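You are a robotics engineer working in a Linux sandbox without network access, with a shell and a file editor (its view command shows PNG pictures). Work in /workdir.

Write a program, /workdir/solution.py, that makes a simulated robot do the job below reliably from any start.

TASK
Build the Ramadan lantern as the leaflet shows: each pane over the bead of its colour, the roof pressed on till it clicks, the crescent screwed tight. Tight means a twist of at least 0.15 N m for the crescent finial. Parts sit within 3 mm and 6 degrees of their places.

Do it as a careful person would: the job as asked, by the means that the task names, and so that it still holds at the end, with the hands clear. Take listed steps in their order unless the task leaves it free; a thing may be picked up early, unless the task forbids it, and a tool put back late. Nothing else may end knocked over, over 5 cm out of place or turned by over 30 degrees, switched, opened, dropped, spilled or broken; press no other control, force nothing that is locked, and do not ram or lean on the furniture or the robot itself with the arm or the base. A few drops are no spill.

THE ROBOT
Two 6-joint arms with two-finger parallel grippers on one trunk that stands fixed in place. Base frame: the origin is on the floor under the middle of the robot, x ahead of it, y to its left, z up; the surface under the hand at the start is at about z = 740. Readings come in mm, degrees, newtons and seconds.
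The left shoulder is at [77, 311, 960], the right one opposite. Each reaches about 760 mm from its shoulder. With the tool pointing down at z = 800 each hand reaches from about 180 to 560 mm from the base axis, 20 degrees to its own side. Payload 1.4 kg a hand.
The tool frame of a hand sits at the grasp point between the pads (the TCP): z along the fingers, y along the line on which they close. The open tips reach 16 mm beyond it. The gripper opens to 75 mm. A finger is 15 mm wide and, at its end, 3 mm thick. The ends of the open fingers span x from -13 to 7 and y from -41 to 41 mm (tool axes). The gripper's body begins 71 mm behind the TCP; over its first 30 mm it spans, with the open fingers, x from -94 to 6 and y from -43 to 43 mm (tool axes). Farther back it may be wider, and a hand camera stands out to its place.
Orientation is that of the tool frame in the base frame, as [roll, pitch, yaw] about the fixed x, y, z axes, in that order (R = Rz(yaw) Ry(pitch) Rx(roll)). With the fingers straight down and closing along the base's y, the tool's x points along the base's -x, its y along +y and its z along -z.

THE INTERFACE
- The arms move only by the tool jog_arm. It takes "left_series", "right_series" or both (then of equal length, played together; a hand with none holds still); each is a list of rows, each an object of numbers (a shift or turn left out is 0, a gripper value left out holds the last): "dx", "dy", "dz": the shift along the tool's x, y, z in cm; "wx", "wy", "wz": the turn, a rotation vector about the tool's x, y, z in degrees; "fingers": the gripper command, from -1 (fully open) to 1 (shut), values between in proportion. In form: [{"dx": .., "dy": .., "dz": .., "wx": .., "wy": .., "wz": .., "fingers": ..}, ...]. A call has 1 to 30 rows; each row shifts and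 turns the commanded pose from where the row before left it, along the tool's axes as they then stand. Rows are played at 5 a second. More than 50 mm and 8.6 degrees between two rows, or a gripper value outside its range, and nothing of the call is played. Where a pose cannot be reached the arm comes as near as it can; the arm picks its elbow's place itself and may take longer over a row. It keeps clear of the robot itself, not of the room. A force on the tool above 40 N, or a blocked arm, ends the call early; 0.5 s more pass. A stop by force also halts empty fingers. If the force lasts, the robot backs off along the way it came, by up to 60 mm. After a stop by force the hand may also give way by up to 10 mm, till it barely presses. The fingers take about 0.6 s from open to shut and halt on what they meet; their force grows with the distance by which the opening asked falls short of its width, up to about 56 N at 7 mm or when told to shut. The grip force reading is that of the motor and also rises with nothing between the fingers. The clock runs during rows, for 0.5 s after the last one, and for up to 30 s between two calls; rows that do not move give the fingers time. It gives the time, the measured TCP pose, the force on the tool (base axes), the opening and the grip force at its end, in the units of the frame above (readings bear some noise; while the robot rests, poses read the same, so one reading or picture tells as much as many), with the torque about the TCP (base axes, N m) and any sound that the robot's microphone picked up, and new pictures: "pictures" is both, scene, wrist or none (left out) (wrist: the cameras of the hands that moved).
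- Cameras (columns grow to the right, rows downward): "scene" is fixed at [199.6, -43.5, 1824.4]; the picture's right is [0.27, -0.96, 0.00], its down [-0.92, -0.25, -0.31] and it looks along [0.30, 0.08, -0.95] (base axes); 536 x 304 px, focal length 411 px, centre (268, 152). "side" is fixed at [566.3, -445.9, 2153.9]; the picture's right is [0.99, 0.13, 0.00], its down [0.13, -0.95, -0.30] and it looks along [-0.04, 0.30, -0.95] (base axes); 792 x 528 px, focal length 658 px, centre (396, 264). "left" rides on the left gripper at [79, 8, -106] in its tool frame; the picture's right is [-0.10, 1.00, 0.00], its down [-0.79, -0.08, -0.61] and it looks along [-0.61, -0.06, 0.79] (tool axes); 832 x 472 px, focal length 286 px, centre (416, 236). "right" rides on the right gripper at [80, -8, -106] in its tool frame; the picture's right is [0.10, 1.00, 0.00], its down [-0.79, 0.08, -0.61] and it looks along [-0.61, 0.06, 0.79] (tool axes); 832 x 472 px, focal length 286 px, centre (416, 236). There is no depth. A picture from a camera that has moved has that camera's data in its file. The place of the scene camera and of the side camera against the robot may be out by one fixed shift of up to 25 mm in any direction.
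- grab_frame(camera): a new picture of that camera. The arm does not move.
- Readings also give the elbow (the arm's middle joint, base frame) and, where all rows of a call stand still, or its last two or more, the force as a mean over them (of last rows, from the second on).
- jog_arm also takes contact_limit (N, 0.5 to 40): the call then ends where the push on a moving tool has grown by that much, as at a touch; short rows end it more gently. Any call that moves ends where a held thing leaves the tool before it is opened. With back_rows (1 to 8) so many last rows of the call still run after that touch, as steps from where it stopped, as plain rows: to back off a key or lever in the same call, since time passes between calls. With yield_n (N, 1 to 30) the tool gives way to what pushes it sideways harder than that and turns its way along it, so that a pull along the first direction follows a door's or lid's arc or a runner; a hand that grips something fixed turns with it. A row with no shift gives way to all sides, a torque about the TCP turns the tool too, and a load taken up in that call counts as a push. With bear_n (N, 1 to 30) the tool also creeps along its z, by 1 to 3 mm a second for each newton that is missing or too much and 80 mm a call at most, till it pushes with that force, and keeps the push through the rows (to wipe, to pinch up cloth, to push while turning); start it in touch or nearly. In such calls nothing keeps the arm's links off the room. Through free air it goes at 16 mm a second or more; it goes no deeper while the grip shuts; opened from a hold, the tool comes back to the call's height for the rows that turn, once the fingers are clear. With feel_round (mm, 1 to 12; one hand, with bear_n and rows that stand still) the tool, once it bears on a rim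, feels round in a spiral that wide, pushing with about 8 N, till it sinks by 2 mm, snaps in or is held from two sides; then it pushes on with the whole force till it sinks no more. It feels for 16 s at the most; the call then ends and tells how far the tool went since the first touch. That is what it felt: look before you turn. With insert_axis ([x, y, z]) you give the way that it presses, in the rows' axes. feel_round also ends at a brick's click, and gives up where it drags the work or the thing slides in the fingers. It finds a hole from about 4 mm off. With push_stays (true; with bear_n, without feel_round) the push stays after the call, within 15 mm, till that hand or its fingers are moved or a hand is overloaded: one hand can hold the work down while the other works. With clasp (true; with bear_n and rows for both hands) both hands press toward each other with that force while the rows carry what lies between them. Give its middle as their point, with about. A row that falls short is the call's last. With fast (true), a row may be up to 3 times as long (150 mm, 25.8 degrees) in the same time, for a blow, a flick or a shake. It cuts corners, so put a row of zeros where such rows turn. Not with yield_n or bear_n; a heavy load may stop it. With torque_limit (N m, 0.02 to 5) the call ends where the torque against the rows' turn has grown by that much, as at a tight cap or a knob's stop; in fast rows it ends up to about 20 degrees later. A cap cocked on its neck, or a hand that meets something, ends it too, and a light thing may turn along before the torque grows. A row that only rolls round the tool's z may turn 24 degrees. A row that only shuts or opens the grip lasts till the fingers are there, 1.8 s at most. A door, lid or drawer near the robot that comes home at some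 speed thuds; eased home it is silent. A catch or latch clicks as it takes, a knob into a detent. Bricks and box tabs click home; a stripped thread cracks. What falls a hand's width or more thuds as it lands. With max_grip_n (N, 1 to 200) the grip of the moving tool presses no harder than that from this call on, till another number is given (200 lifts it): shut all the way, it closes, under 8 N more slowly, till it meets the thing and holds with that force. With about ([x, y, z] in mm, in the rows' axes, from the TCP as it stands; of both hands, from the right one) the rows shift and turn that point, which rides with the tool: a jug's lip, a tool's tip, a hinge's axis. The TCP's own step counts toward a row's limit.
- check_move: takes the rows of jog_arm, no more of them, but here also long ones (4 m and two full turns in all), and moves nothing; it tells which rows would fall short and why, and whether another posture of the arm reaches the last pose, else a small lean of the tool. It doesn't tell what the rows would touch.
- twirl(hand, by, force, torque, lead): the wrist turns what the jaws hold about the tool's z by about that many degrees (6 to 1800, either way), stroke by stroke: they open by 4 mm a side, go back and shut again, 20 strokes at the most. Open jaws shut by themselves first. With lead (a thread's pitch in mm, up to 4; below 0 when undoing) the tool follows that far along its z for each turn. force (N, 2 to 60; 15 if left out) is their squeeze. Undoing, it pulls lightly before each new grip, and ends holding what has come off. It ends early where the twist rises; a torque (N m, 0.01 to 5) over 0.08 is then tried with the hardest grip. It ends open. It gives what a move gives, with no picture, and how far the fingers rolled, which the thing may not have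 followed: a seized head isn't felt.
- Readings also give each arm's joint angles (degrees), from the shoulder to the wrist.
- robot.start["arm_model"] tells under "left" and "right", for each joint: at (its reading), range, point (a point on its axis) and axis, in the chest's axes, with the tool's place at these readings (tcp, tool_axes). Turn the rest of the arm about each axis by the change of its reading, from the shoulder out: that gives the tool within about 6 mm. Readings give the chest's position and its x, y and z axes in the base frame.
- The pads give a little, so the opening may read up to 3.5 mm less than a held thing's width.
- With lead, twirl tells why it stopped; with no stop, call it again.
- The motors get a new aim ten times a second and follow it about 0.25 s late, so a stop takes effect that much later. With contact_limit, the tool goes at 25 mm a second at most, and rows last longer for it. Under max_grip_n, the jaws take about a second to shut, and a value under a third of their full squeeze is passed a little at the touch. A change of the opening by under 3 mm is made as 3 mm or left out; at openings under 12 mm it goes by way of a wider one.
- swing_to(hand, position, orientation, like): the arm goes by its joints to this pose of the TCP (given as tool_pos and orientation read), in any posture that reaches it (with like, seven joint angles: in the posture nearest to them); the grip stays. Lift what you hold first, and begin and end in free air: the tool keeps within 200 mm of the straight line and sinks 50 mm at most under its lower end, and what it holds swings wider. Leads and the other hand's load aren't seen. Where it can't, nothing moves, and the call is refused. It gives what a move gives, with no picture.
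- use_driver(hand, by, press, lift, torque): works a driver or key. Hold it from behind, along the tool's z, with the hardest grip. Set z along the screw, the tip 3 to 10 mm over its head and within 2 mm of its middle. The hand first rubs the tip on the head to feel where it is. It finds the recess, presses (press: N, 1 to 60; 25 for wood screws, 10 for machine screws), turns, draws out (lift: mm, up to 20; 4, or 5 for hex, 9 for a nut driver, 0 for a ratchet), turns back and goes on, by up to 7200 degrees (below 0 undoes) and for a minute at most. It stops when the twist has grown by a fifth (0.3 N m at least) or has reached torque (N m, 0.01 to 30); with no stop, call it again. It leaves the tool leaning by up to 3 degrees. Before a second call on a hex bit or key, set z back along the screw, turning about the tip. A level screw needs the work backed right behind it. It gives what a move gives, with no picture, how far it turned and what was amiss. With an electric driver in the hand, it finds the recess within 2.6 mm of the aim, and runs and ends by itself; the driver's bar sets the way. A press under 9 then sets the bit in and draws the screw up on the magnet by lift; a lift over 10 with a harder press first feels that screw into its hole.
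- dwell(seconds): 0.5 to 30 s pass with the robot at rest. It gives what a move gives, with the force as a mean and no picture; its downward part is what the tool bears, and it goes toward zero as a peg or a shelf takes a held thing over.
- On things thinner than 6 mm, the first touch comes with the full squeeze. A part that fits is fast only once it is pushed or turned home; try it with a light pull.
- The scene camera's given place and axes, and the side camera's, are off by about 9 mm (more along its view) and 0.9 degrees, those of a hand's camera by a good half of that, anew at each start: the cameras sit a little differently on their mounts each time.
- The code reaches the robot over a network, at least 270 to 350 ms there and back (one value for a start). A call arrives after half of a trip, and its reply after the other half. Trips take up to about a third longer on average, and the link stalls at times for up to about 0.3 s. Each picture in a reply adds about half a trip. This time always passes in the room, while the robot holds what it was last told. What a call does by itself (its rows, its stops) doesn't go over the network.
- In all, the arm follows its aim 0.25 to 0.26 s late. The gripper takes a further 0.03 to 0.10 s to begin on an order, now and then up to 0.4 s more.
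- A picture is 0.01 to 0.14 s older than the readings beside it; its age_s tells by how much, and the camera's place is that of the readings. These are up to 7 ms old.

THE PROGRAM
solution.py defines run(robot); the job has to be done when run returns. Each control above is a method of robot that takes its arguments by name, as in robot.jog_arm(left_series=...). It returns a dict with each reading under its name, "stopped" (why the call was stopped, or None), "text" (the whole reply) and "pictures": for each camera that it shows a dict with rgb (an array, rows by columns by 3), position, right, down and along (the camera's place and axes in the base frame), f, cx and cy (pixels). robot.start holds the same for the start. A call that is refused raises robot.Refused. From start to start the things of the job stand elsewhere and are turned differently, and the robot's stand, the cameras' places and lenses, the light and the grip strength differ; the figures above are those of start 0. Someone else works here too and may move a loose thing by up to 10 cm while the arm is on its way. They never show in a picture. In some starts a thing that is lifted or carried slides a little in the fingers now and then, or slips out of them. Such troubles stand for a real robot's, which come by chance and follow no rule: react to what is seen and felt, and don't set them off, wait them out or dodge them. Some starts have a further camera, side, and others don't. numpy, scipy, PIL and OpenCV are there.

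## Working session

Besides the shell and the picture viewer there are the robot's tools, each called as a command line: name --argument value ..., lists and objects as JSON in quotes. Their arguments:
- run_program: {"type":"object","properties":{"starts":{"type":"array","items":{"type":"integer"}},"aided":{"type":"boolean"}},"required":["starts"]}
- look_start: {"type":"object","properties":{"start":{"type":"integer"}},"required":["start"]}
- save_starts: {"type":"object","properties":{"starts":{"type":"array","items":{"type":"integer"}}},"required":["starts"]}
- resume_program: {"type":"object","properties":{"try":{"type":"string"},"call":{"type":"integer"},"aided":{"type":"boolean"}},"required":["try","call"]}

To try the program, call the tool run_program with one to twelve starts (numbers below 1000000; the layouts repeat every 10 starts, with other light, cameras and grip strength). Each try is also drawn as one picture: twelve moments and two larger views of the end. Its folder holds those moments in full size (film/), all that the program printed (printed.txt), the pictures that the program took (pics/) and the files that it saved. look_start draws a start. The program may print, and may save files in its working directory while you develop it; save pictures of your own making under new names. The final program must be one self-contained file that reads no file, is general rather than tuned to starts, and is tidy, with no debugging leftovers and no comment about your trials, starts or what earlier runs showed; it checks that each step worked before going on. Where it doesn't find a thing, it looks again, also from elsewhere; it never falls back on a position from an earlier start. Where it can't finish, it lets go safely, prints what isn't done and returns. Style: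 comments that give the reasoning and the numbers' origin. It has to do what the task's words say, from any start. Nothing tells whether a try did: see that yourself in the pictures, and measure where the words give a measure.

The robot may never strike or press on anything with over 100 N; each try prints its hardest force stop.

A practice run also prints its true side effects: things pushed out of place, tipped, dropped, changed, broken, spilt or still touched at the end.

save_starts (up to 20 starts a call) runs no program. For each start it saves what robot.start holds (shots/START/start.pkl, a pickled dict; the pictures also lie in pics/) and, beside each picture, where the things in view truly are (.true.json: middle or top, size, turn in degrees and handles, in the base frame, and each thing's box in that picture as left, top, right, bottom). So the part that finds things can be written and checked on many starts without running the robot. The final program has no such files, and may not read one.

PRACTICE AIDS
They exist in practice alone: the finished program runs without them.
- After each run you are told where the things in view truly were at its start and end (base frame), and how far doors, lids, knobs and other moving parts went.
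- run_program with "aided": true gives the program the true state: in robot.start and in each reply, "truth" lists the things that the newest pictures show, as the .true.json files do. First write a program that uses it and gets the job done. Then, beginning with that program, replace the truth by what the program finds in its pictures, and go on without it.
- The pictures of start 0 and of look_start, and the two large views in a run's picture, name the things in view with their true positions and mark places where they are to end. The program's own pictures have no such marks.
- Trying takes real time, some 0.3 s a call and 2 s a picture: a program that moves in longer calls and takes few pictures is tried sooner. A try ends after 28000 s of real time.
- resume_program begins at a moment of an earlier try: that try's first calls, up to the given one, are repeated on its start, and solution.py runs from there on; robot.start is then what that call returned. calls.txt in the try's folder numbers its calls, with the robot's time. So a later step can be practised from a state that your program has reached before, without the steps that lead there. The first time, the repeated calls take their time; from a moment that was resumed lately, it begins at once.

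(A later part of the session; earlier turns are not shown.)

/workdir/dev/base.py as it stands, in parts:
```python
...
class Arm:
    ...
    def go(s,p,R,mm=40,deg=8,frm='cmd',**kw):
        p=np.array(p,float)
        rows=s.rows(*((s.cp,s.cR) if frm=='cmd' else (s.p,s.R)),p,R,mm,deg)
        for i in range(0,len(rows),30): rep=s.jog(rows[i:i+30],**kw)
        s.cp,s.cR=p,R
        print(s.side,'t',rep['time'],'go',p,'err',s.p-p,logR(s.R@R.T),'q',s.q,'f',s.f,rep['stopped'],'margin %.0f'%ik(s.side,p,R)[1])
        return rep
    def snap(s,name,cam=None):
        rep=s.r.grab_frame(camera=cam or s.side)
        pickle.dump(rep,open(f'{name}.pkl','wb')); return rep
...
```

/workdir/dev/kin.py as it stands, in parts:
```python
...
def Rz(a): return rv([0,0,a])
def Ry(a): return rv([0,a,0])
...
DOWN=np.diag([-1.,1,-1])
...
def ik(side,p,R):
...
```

View /workdir/pics/leaf.png

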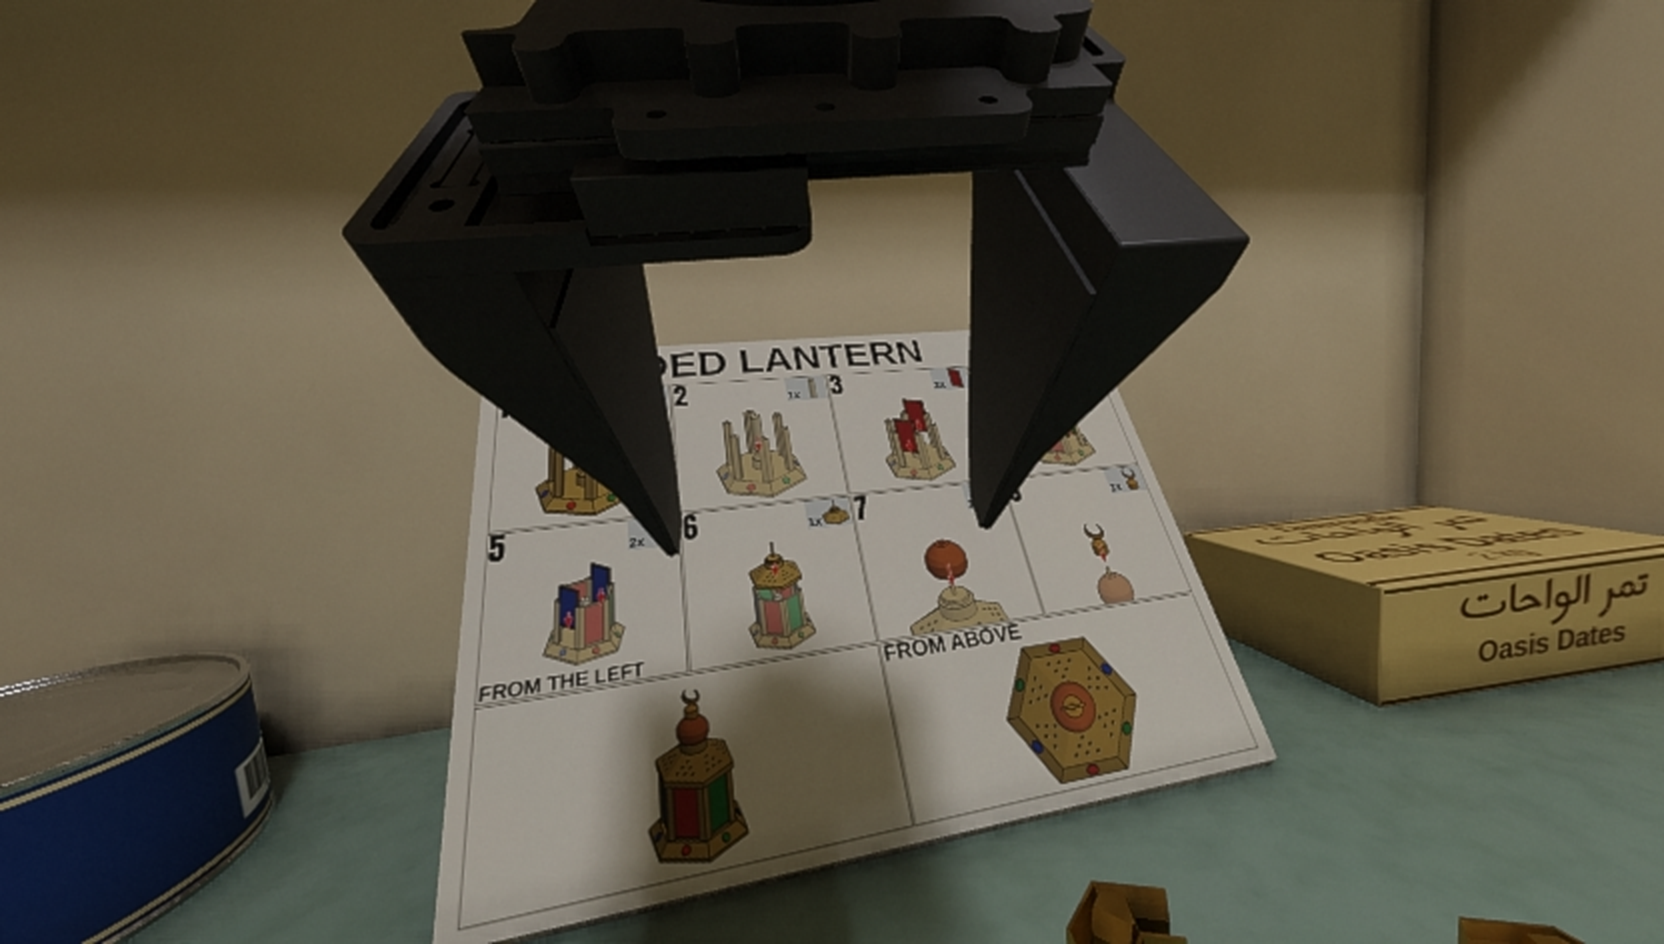

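```bash
cd /workdir/dev && cat >> base.py <<'E'
def truth(rep,name): return [t for t in rep['truth'] if t['name']==name]
def orbit(target,dist,az,el,row=17):
    """camera at dist from target, looking along azimuth az, el degrees below the horizon; target 'row' deg off tool z"""
    R=Rz(az)@Ry(90+el+row)
    d=Rz(az)@Ry(90+el)@[0,0,1]
    return np.array(target,float)-dist*d-R@[80,0,-106],R
def safe_go(A,p,R,**kw):
    if ik(A.side,p,R)[1]<0: print('skip',p,ik(A.side,p,R)); return False
    A.go(p,R,**kw); return True
E
cat > ex2.py <<'E'
def run(robot):
    L,Rr=Arm(robot,'left'),Arm(robot,'right')
    F=np.array([420,-155,800.])
    k=0
    for dist,az,el,row in [(260,20,60,17),(230,20,75,10),(220,-30,60,10),(220,60,60,10),(220,20,45,10),(200,20,88,3)]:
        if safe_go(Rr,*orbit(F+[0,0,20],dist,az,el,row)): Rr.snap(f'frame{k}')
        k+=1
    Rr.go([350,-300,990],DOWN)
    k=0
    for T,views in [([505,-421,800],[(220,-15,50,10),(200,-15,30,10),(220,-15,75,10)]),([504,-575,773],[(190,-30,70,5),(170,-30,45,5)]),([410,-515,761],[(170,-30,80,5),(150,-30,60,3),(150,10,70,3),(150,-80,70,3)])]:
        for dist,az,el,row in views:
            p,R=orbit(T,dist,az,el,row)
            if ik('right',p,R)[1]<0: print('skip',p); k+=1; continue
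            Rr.go(Rr.cp*[1,1,0]+[0,0,920],Rr.cR); Rr.go(p*[1,1,0]+[0,0,920],R)
            Rr.go(p,R); Rr.snap(f'part{k}'); k+=1
    Rr.go(Rr.cp*[1,1,0]+[0,0,920],Rr.cR);Rr.go([300,-450,980],DOWN)
    k=0
    for T,views in [([477,208,810],[(220,0,55,10),(200,-40,55,10),(200,0,80,5)]),([412,203,790],[(200,0,55,5)])]:
        for dist,az,el,row in views:
            if safe_go(L,*orbit(T,dist,az,el,row)): L.snap(f'pane{k}')
            k+=1
    L.go([450,150,1000],Ry(130))
    k=0
    for T in [[880,-30,950],[880,-130,950],[850,-80,880]]:
        p,R=orbit(T,300,-35,5,15)
        if safe_go(L,p,R): L.snap(f'leaf{k}')
        k+=1
    print(L.rep['truth'])
E
cat kin.py base.py ex2.py > ../solution.py; python3 - <<'E'
exec(open('kin.py').read()+open('base.py').read())
for T in [[880,-30,950],[880,-130,950],[850,-80,880]]:
    p,R=orbit(T,300,-35,5,15); print(p,ik('left',p,R))
for T,views in [([505,-421,800],[(220,-15,50,10),(200,-15,30,10),(220,-15,75,10)]),([504,-575,773],[(190,-30,70,5),(170,-30,45,5)]),([410,-515,761],[(170,-30,80,5),(150,-30,60,3),(150,10,70,3),(150,-80,70,3)])]:
        for dist,az,el,row in views:
            p,R=orbit(T,dist,az,el,row); print(p,ik('right',p,R))
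F=np.array([420,-155,820.])
for dist,az,el,row in [(260,20,60,17),(230,20,75,10),(220,-30,60,10),(220,60,60,10),(220,20,45,10),(200,20,88,3)]:
            p,R=orbit(F,dist,az,el,row); print(p,ik('right',p,R))
for T,views in [([477,208,810],[(220,0,55,10),(200,-40,55,10),(200,0,80,5)]),([412,203,790],[(200,0,55,5)])]:
        for dist,az,el,row in views:
            p,R=orbit(T,dist,az,el,row); print(p,ik('left',p,R))
E
```

```text
[ 739.2   68.6 1015.1] (array([15. , 70. ,  0. , 13.8, 27.5, 71.2, -7.1]), -10.259821854678876, 526.4598218546789)
[ 739.2  -31.4 1015.1] (array([24. , 71.2,  0. , 13.8, 25.4, 79.6, -3.8]), -41.08801999758589, 557.2880199975859)
[709.2  18.6 945.1] (array([20.6, 60.4,  0. , 48. ,  2.2, 76.5, -5. ]), 22.853855706922673, 493.3461442930774)
[ 486.5 -416.   916.7] (array([-15.2,  21.2,   0. ,  96.2,  32.7,  89.9,  -0.2]), 55.34881353534436, 388.44202328010215)
[ 465.8 -410.5  893.1] (array([-15.3,   7.7,   0. , 129.8,  -7.5,  89.8,  -0.2]), 45.241197546531424, 273.7318729361812)
[ 535.9 -429.3  913.9] (array([-15.2,  68.4,   0. ,  13.8,  92.9,  90. ,  -0.2]), -17.985626474444416, 534.1856264744445)
[ 538.4 -594.9  869.9] (array([-31.6,  73.7,   0. ,  13.8,  77.6,  89.6,  -1.6]), -28.6321988674905, 544.8321988674905)
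[ 512.  -579.6  863.4] (array([-32. ,  36.7,   0. ,  89.3,  14. ,  88.7,  -1.5]), 74.01706706849411, 408.10960374812856)
[ 461.5 -544.7  829.8] (array([-31.3,  57.6,   0. ,  52.6,  64.8,  89.9,  -1.3]), 23.24622991316261, 486.81683364651167)
[ 448.5 -537.2  832.8] (array([-31.5,  32.5,   0. ,  98.6,  21.9,  89.3,  -1.4]), 66.0820588459961, 381.12141412365173)
[ 465.3 -505.2  824. ] (array([-27.3,  41.8,   0. ,  82.6,  41.9,  79.8, -36.1]), 46.08397436238823, 425.9133950248933)
[ 419.8 -570.3  824. ] (array([-36.4,  41.3,   0. ,  83.5,  42.8, 101.6,  42.3]), 45.227264024822176, 423.6631726780572)
[ 393.5 -164.6  959.9] (array([22.1, 17. ,  0. , 88.7, 61.3, 90.5,  2. ]), 26.70975838594508, 409.72753887482105)
[ 447.6 -144.9  943.5] (array([21.7, 40.1,  0. , 58.1, 76.8, 90.1,  1.7]), 11.17725599631828, 478.0125128321483)
[ 421.2 -155.7  938.3] (array([ 23.5,  20.7,   0. ,  88.8,  58.3, 106. ,  51.8]), 29.66317719650064, 409.57743649322924)
[ 420.7 -153.8  938.3] (array([ 20.7,  19.2,   0. ,  91. ,  54. ,  77.5, -37.6]), 33.968065063572, 403.28714938671345)
[ 392.5 -165.   934.6] (array([ 22.5,  -1.2,   0. , 120.4,  25.8,  91.4,   2.1]), 54.63557705912683, 308.6231829159139)
[ 486.9 -130.7  912.5] (array([21.5, 68.5,  0. , 13.8, 98.7, 90. ,  1.5]), -10.698843722150698, 524.2341975051951)
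[468.1 208.  928. ] (array([13.7, 20. ,  0. , 93.7, 42. , 95.7, 12.4]), 46.03877253523848, 395.78441571299766)
[479.  206.3 911.6] (array([ 10.6,  24.2,   0. ,  91.3,  42.4,  78. , -27. ]), 45.618738367457354, 402.55480162563435)
[531.2 208.  908.3] (array([10.4, 68.4,  0. , 13.8, 92.9, 90.9, 10.4]), -4.936388622060804, 519.629289349971)
[419.6 203.  902. ] (array([ 17.1,   8.2,   0. , 116.1,  26.8,  98.5,  14.9]), 58.93471275954656, 323.91567881596984)
```

```bash
cd /workdir/dev && sed -i 's/(200,20,88,3)/(200,20,81,3)/; s/(220,-15,75,10)/(220,-15,68,10)/; s/(190,-30,70,5)/(190,-30,60,5)/; s/(200,0,80,5)/(200,0,74,5)/; s/orbit(T,300,-35,5,15)/orbit(T,345,-35,0,15)/' ex2.py && cat kin.py base.py ex2.py > ../solution.py
```

```text
(no output)
```

run_program --starts '[7]' --aided true

```text
start 7: the program ran to its end; ended at 85 s after 66 calls; force stops 0; side effects: none; picture: runs/004_start7/film.png
truly, at the start (base frame, mm): lantern frame middle [420.0, -155.0, 804.0], turned 116.0 degrees; tall wax candle middle [412.0, 203.0, 795.0], turned -86.0 degrees; red pane middle [477.0, 208.0, 803.0], turned -86.0 degrees; green pane middle [472.0, 284.0, 803.0], turned -86.0 degrees; blue pane middle [483.0, 132.0, 803.0], turned -86.0 degrees; red pane middle [545.0, 289.0, 803.0], turned -86.0 degrees; green pane middle [555.0, 137.0, 803.0], turned -86.0 degrees; blue pane middle [550.0, 213.0, 803.0], turned -86.0 degrees; copper dome middle [504.0, -575.0, 773.0], turned 171.0 degrees; lantern roof middle [505.0, -421.0, 808.0], turned -101.0 degrees; crescent finial middle [410.0, -515.0, 761.0], turned -166.0 degrees; pane board middle [482.0, 208.0, 756.0], turned -86.0 degrees; roof board middle [496.0, -473.0, 746.0], turned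 -101.0 degrees
truly, at the end (base frame, mm): lantern frame middle [420.0, -155.0, 804.0], turned 116.0 degrees; tall wax candle middle [412.0, 203.0, 795.0], turned -86.0 degrees; red pane middle [477.0, 208.0, 803.0], turned -86.0 degrees; green pane middle [472.0, 284.0, 803.0], turned -86.0 degrees; blue pane middle [483.0, 132.0, 803.0], turned -86.0 degrees; red pane middle [545.0, 289.0, 803.0], turned -86.0 degrees; green pane middle [555.0, 137.0, 803.0], turned -86.0 degrees; blue pane middle [550.0, 213.0, 803.0], turned -86.0 degrees; copper dome middle [504.0, -575.0, 773.0], turned 171.0 degrees; lantern roof middle [505.0, -421.0, 808.0], turned -101.0 degrees; crescent finial middle [410.0, -515.0, 761.0], turned -166.0 degrees; lantern leaflet middle [797.0, -120.0, 873.0], turned -90.0 degrees; pane board middle [482.0, 208.0, 756.0], turned -86.0 degrees; roof board middle [496.0, -473.0, 746.0], turned -101.0 degrees; large halva tin middle [825.0, 310.0, 785.0], turned -90.0 degrees
.7 -6.9 68.8 -5.7] f [-7.5  1.1 -1.2] None margin 54
left t 81.9 go [698.2  -2.7 999.8] err [-0.6 -1.4  7.1] [-0.2 -0.8 -0.4] q [22.8 54.6  0.  50.1 -0.2 77.8 -3.4] f [-8.   4.6 -0.7] None margin 25
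left t 83.9 go [668.2  47.3 929.8] err [ 1.  -1.8 -6.3] [-0.   0.7  0.2] q [ 19.2  48.    0.   80.4 -22.2  74.8  -3.9] f [ 6.6 -2.1 -1.1] None margin 65
[{'name': 'lantern frame', 'centre': [420.0, -155.0, 804.0], 'size': [173.0, 150.0, 128.0], 'yaw': 116.0, 'tilt': 0, 'foot_top_z': [740.0, 868.0]}, {'name': 'tall wax candle', 'centre': [412.0, 203.0, 795.0], 'size': [20.0, 20.0, 86.0], 'yaw': -86.0, 'tilt': 0, 'foot_top_z': [752.0, 838.0]}, {'name': 'red pane', 'centre': [477.0, 208.0, 803.0], 'size': [52.0, 4.0, 102.0], 'yaw': -86.0, 'tilt': 0, 'foot_top_z': [752.0, 854.0]}, {'name': 'green pane', 'centre': [472.0, 284.0, 803.0], 'size': [52.0, 4.0, 102.0], 'yaw': -86.0, 'tilt': 0, 'foot_top_z': [752.0, 854.0]}, {'name': 'blue pane', 'centre': [483.0, 132.0, 803.0], 'size': [52.0, 4.0, 102.0], 'yaw': -86.0, 'tilt': 0, 'foot_top_z': [752.0, 854.0]}, {'name': 'red pane', 'centre': [545.0, 289.0, 803.0], 'size': [52.0, 4.0, 102.0], 'yaw': -86.0, 'tilt': 0, 'foot_top_z': [752.0, 854.0]}, {'name': 'green pane', 'centre': [555.0, 137.0, 803.0], 'size': [52.0, 4.0, 102.0], 'yaw': -86.0, 'tilt': 0, 'foot_top_z': [752.0, 854.0]}, {'name': 'blue pane', 'centre': [550.0, 213.0, 803.0], 'size': [52.0, 4.0, 102.0], 'yaw': -86.0, 'tilt': 0, 'foot_top_z': [752.0, 854.0]}, {'name': 'copper dome', 'centre': [504.0, -575.0, 773.0], 'size': [56.0, 56.0, 42.0], 'yaw': 171.0, 'tilt': 0, 'foot_top_z': [752.0, 794.0]}, {'name': 'lantern roof', 'centre': [505.0, -421.0, 808.0], 'size': [141.0, 122.0, 112.0], 'yaw': -101.0, 'tilt': 0, 'foot_top_z': [752.0, 864.0]}, {'name': 'crescent finial', 'centre': [410.0, -515.0, 761.0], 'size': [32.0, 24.0, 54.0], 'yaw': -166.0, 'tilt': 106, 'foot_top_z': [742.0, 779.0]}, {'name': 'lantern leaflet', 'centre': [797.0, -120.0, 873.0], 'size': [420.0, 193.0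, 265.0], 'yaw': -90.0, 'tilt': 0, 'foot_top_z': [740.0, 1005.0]}, {'name': 'pane board', 'centre': [482.0, 208.0, 756.0], 'size': [230.0, 200.0, 32.0], 'yaw': -86.0, 'tilt': 0, 'foot_top_z': [740.0, 772.0]}, {'name': 'roof board', 'centre': [496.0, -473.0, 746.0], 'size': [260.0, 180.0, 12.0], 'yaw': -101.0, 'tilt': 0, 'foot_top_z': [740.0, 752.0]}, {'name': 'large halva tin', 'centre': [825.0, 310.0, 785.0], 'size': [190.0, 190.0, 90.0], 'yaw': -90.0, 'tilt': 0, 'foot_top_z': [740.0, 830.0]}]
```

```bash
cd /workdir; cut -c1-220 runs/004_start7/printed.txt | head -60; cat > dev/mont.py <<'E'
import sys,pickle,glob
from PIL import Image
import numpy as np
def load(f):
    if f.endswith('.pkl'):
        r=pickle.load(open(f,'rb')); return Image.fromarray(list(r['pictures'].values())[0]['rgb'])
    return Image.open(f).convert('RGB')
out=sys.argv[1]; fs=sys.argv[2:]
ims=[load(f) for f in fs]; w=max(i.width for i in ims); h=max(i.height for i in ims)
nc=2 if len(ims)>1 else 1
W=Image.new('RGB',(w*nc,h*((len(ims)+nc-1)//nc)))
for k,i in enumerate(ims): W.paste(i,((k%nc)*w,(k//nc)*h))
W.save(out)
E
python3 dev/mont.py pics/m.png runs/004_start7/frame*.pkl; python3 dev/mont.py pics/m2.png runs/004_start7/part*.pkl;  python3 dev/mont.py pics/m3.png runs/004_start7/pane*.pkl runs/004_start7/leaf*.pkl
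```

```text
right t 1.3 go [ 393.5 -164.6  959.9] err [0.7 0.8 3.8] [ 0.7 -0.2 -0.5] q [21.9 16.7  0.  88.3 61.7 90.   2.4] f [2.6 0.6 2.5] None margin 27
right t 3.1 go [ 447.6 -144.9  943.5] err [-2.2  0.   3.4] [ 0.1 -0.2 -0.1] q [21.8 39.1  0.  58.9 76.8 90.2  1.9] f [-5.7 -2.4 -2.6] None margin 11
right t 5.9 go [ 421.2 -155.7  938.3] err [ 1.3 -0.3 -2.1] [ 0.1  0.7 -0. ] q [ 23.3  21.4   0.   88.2  58.7 105.6  51.7] f [4.2 2.2 1. ] None margin 30
right t 9.7 go [ 420.7 -153.8  938.3] err [-0.5  0.4  0.8] [-0.2 -0.5 -0.3] q [ 20.9  18.6   0.   91.7  53.5  78.  -37.2] f [-1.2  0.9 -0.2] None margin 34
right t 12.3 go [ 392.5 -165.   934.6] err [ 1.   0.1 -1.1] [0.2 0.5 0.4] q [ 22.2  -0.7   0.  120.   26.1  90.7   1.7] f [3.3 1.5 0.9] None margin 55
right t 14.5 go [ 475.8 -134.7  920.5] err [-2.3  0.1  1.3] [-0.  -0.4  0.1] q [21.8 46.4  0.  52.  75.2 90.4  1.6] f [-5.3 -1.7 -1.7] None margin 12
right t 17.0 go [ 350. -300.  990.] err [ 1.7 -1.9 -0.7] [-0.1 -0.4 -0. ] q [-0.3 13.7  0.  87.  79.  90.1 -0.3] f [5.1 0.9 2.5] None margin 9
right t 18.3 go [ 350. -300.  920.] err [ 2.6 -1.5  5. ] [-0.1 -0.6  0.1] q [ -0.2  14.6   0.  100.6  64.2  90.1  -0.3] f [0.9 0.7 1. ] None margin 24
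right t 20.2 go [ 486.5 -416.   920. ] err [-0.7 -0.4  1.2] [-0.1  0.2  0.3] q [-15.2  20.9   0.   95.5  33.9  89.9  -0.6] f [ 1.  -0.3  0.9] None margin 55
right t 21.2 go [ 486.5 -416.   916.7] err [ 2.1 -0.9  4.1] [-0.4 -0.4  0.2] q [-15.2  20.9   0.   95.8  32.8  89.9  -0.6] f [1.  0.6 1.4] None margin 55
right t 22.8 go [ 486.5 -416.   920. ] err [ 1.7 -0.9  0.8] [-0.3 -0.4  0.3] q [-15.3  20.9   0.   95.8  32.9  89.9  -0.5] f [-0.4  0.7  0. ] None margin 55
right t 24.2 go [ 465.8 -410.5  920. ] err [ 2.1 -0.  -1.5] [0.1 0.3 0.2] q [-15.2   5.2   0.  125.8  -0.6  89.7  -0.3] f [ 4.8 -0.6  0. ] None margin 49
right t 25.3 go [ 465.8 -410.5  893.1] err [0.9 0.1 5.4] [-0.2 -0.6  0.2] q [-15.3   7.    0.  129.7  -7.2  89.7  -0.3] f [0.  0.2 2.1] None margin 45
right t 26.9 go [ 465.8 -410.5  920. ] err [-3.3  0.9 -6.5] [0.2 0.7 0.2] q [-15.4   4.7   0.  127.3  -1.3  89.6  -0.3] f [-0.1  0.7 -2.4] None margin 49
right t 28.8 go [ 522.3 -425.6  920. ] err [-1.1  0.5  3. ] [ 0.2 -0.4 -0.1] q [-15.3  49.2   0.   46.6  71.9  89.7  -0.1] f [-8.8  2.5 -1.9] None margin 16
right t 29.9 go [ 522.3 -425.6  916.9] err [-0.3 -0.1  5.2] [ 0.2 -0.4 -0.2] q [-15.3  49.5   0.   46.4  71.8  89.7  -0.1] f [-1.6  0.5 -0.4] None margin 17
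right t 31.5 go [ 522.3 -425.6  920. ] err [ 0.1 -0.1  1.9] [ 0.2 -0.4 -0.1] q [-15.3  49.7   0.   46.1  72.   89.7  -0.1] f [-7.2  1.7 -2.1] None margin 16
right t 33.3 go [ 523.3 -586.2  920. ] err [-1.8 -0.   0.8] [-0.   0.4  0. ] q [-31.9  54.2   0.   39.8  61.3  89.3  -1.8] f [-7.5  4.  -2.9] None margin 13
right t 34.6 go [ 523.3 -586.2  875.3] err [ 0.8 -1.5  1.6] [-0.2  0.   0. ] q [-31.8  53.4   0.   51.4  50.2  89.4  -1.8] f [ 5.6 -3.2  1.1] None margin 29
right t 36.3 go [ 523.3 -586.2  920. ] err [ 0.6 -2.5  3.4] [-0.4 -0.3 -0.1] q [-31.9  54.4   0.   38.9  61.2  89.4  -1.8] f [-2.1  2.5 -1. ] None margin 13
right t 37.6 go [ 512.  -579.6  920. ] err [ 2.2 -2.3 -3.7] [-0.3  0.3  0.1] q [-32.   33.9   0.   81.3  24.9  89.   -1.9] f [ 5.4 -2.8  1.5] None margin 63
right t 38.8 go [ 512.  -579.6  863.4] err [ 2.4 -1.4  6. ] [-0.6 -0.2  0.2] q [-31.9  36.4   0.   88.7  14.4  89.   -1.8] f [ 0.7 -0.3  3.1] None margin 74
right t 40.6 go [ 512.  -579.6  920. ] err [ -0.8   0.8 -10.1] [0.2 1.  0.1] q [-31.9  33.9   0.   82.4  24.7  89.   -1.8] f [-3.   2.3 -1.7] None margin 63
right t 42.6 go [ 461.5 -544.7  920. ] err [-0.8 -1.7 -2.4] [ 0.2 -0.4 -0.2] q [-31.6  60.9   0.   26.2  87.7  89.5  -1.4] f [ 4.2 -2.9  1.1] None margin -3
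right t 44.0 go [ 461.5 -544.7  829.8] err [-0.7  0.2 -0.3] [ 0.2 -0.4 -0.1] q [-31.5  56.9   0.   54.   63.9  89.5  -1.3] f [-0.1 -0.3  0.3] None margin 23
right t 46.0 go [ 461.5 -544.7  920. ] err [-0.4  0.  -0.6] [ 0.  -0.6 -0.2] q [-31.5  60.2   0.   27.1  87.3  89.6  -1.3] f [-4.2  3.  -0.4] None margin -3
right t 47.4 go [ 448.5 -537.2  920. ] err [ -2.5   1.1 -11. ] [0.6 1.2 0.2] q [-31.5  27.2   0.   88.1  39.   89.3  -1.5] f [ 2.9 -1.2 -1.3] None margin 48
right t 48.9 go [ 448.5 -537.2  832.8] err [ 0.7 -1.   3.9] [-0.2 -0.2  0.3] q [-31.5  32.    0.   98.4  22.3  89.3  -1.6] f [ 0.5 -0.6  1.6] None margin 66
right t 50.9 go [ 448.5 -537.2  920. ] err [-0.2  0.8 -6.5] [0.3 0.7 0.2] q [-31.4  27.    0.   87.4  39.4  89.3  -1.5] f [ 0.  -1.1 -1.1] None margin 48
right t 53.0 go [ 465.3 -505.2  920. ] err [-2.1 -2.   1.6] [-0.2 -0.2 -0.7] q [-27.6  36.5   0.   68.8  60.6  80.  -35.8] f [-6.9  3.9 -2.4] None margin 27
right t 54.4 go [ 465.3 -505.2  824. ] err [ 2.4 -4.   3.5] [-0.5 -0.6 -0.6] q [-27.6  41.6   0.   82.2  41.8  80.  -35.8] f [ 2.2 -0.9  0.3] None margin 46
right t 56.4 go [ 465.3 -505.2  920. ] err [-2.  -1.2 -8.6] [ 0.3  0.8 -0.6] q [-27.6  37.8   0.   69.   60.3  80.  -35.8] f [-1.1  0.3 -1. ] None margin 27
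right t 59.6 go [ 419.8 -570.3  920. ] err [1.2 2.2 2. ] [ 0.1 -0.9  0.8] q [-36.3  35.6   0.   70.1  61.  101.   41.9] f [-3.5  1.8 -0.9] None margin 26
right t 61.1 go [ 419.8 -570.3  824. ] err [2.4 0.  5.6] [-0.  -1.   0.7] q [-36.4  40.4   0.   83.7  42.5 101.   41.8] f [ 2.3 -1.8  0.4] None margin 45
right t 63.0 go [ 419.8 -570.3  920. ] err [ 0.2  2.4 -8.7] [0.9 0.6 0.5] q [-36.2  37.4   0.   69.6  61.5 101.2  42.1] f [-0.8  1.8 -2. ] None margin 26
right t 66.1 go [ 300. -450.  980.] err [ 0.  -3.5 -0.8] [-0.1  0.1 -0.4] q [-28.4  11.1   0.   92.6  76.4  90.1 -28. ] f [ 2.9 -1.1  1.6] None margin 12
left t 68.4 go [468.1 208.  928. ] err [-2.2  0.6  0. ] [-0.1  0.4 -0.3] q [13.6 19.6  0.  94.  42.2 95.4 12.1] f [-2.5  2.3 -0.6] None margin 46
left t 70.8 go [479.  206.3 911.6] err [-1.2 -0.2  1.1] [ 0.  -0.4  0.1] q [ 10.7  23.5   0.   92.2  41.8  78.2 -26.8] f [-3.6  0.2 -2.4] None margin 46
left t 73.3 go [520.6 208.  913.5] err [-0.2 -0.3  3.5] [-0.2 -0.7 -0.2] q [11.  46.7  0.  52.4 69.3 92.  10.7] f [-5.7  1.2 -3.3] None margin 18
left t 75.3 go [419.6 203.  902. ] err [ 1.4 -0.3 -0.1] [-0.2  0.4 -0.4] q [ 16.9   8.6   0.  115.5  27.3  97.9  14.5] f [ 3.8 -0.3 -0.4] None margin 59
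left t 77.4 go [ 450.  150. 1000.] err [-0.5  1.1 -6.6] [ 0.7  1.3 -0. ] q [ 27.1   1.6   0.  110.3  22.9 110.4  18.2] f [ 2.7 -0.3 -0.4] None margin 65
left t 79.7 go [698.2  97.3 999.8] err [-2.  -0.7  1.9] [-0.3 -0.1  0.1] q [12.9 45.   0.  67.7 -6.9 68.8 -5.7] f [-7.5  1.1 -1.2] None margin 54
left t 81.9 go [698.2  -2.7 999.8] err [-0.6 -1.4  7.1] [-0.2 -0.8 -0.4] q [22.8 54.6  0.  50.1 -0.2 77.8 -3.4] f [-8.   4.6 -0.7] None margin 25
left t 83.9 go [668.2  47.3 929.8] err [ 1.  -1.8 -6.3] [-0.   0.7  0.2] q [ 19.2  48.    0.   80.4 -22.2  74.8  -3.9] f [ 6.6 -2.1 -1.1] None margin 65
[{'name': 'lantern frame', 'centre': [420.0, -155.0, 804.0], 'size': [173.0, 150.0, 128.0], 'yaw': 116.0, 'tilt': 0, 'foot_top_z': [740.0, 868.0]}, {'name': 'tall wax candle', 'centre': [412.0, 203.0, 795.0], 'size': [20
```

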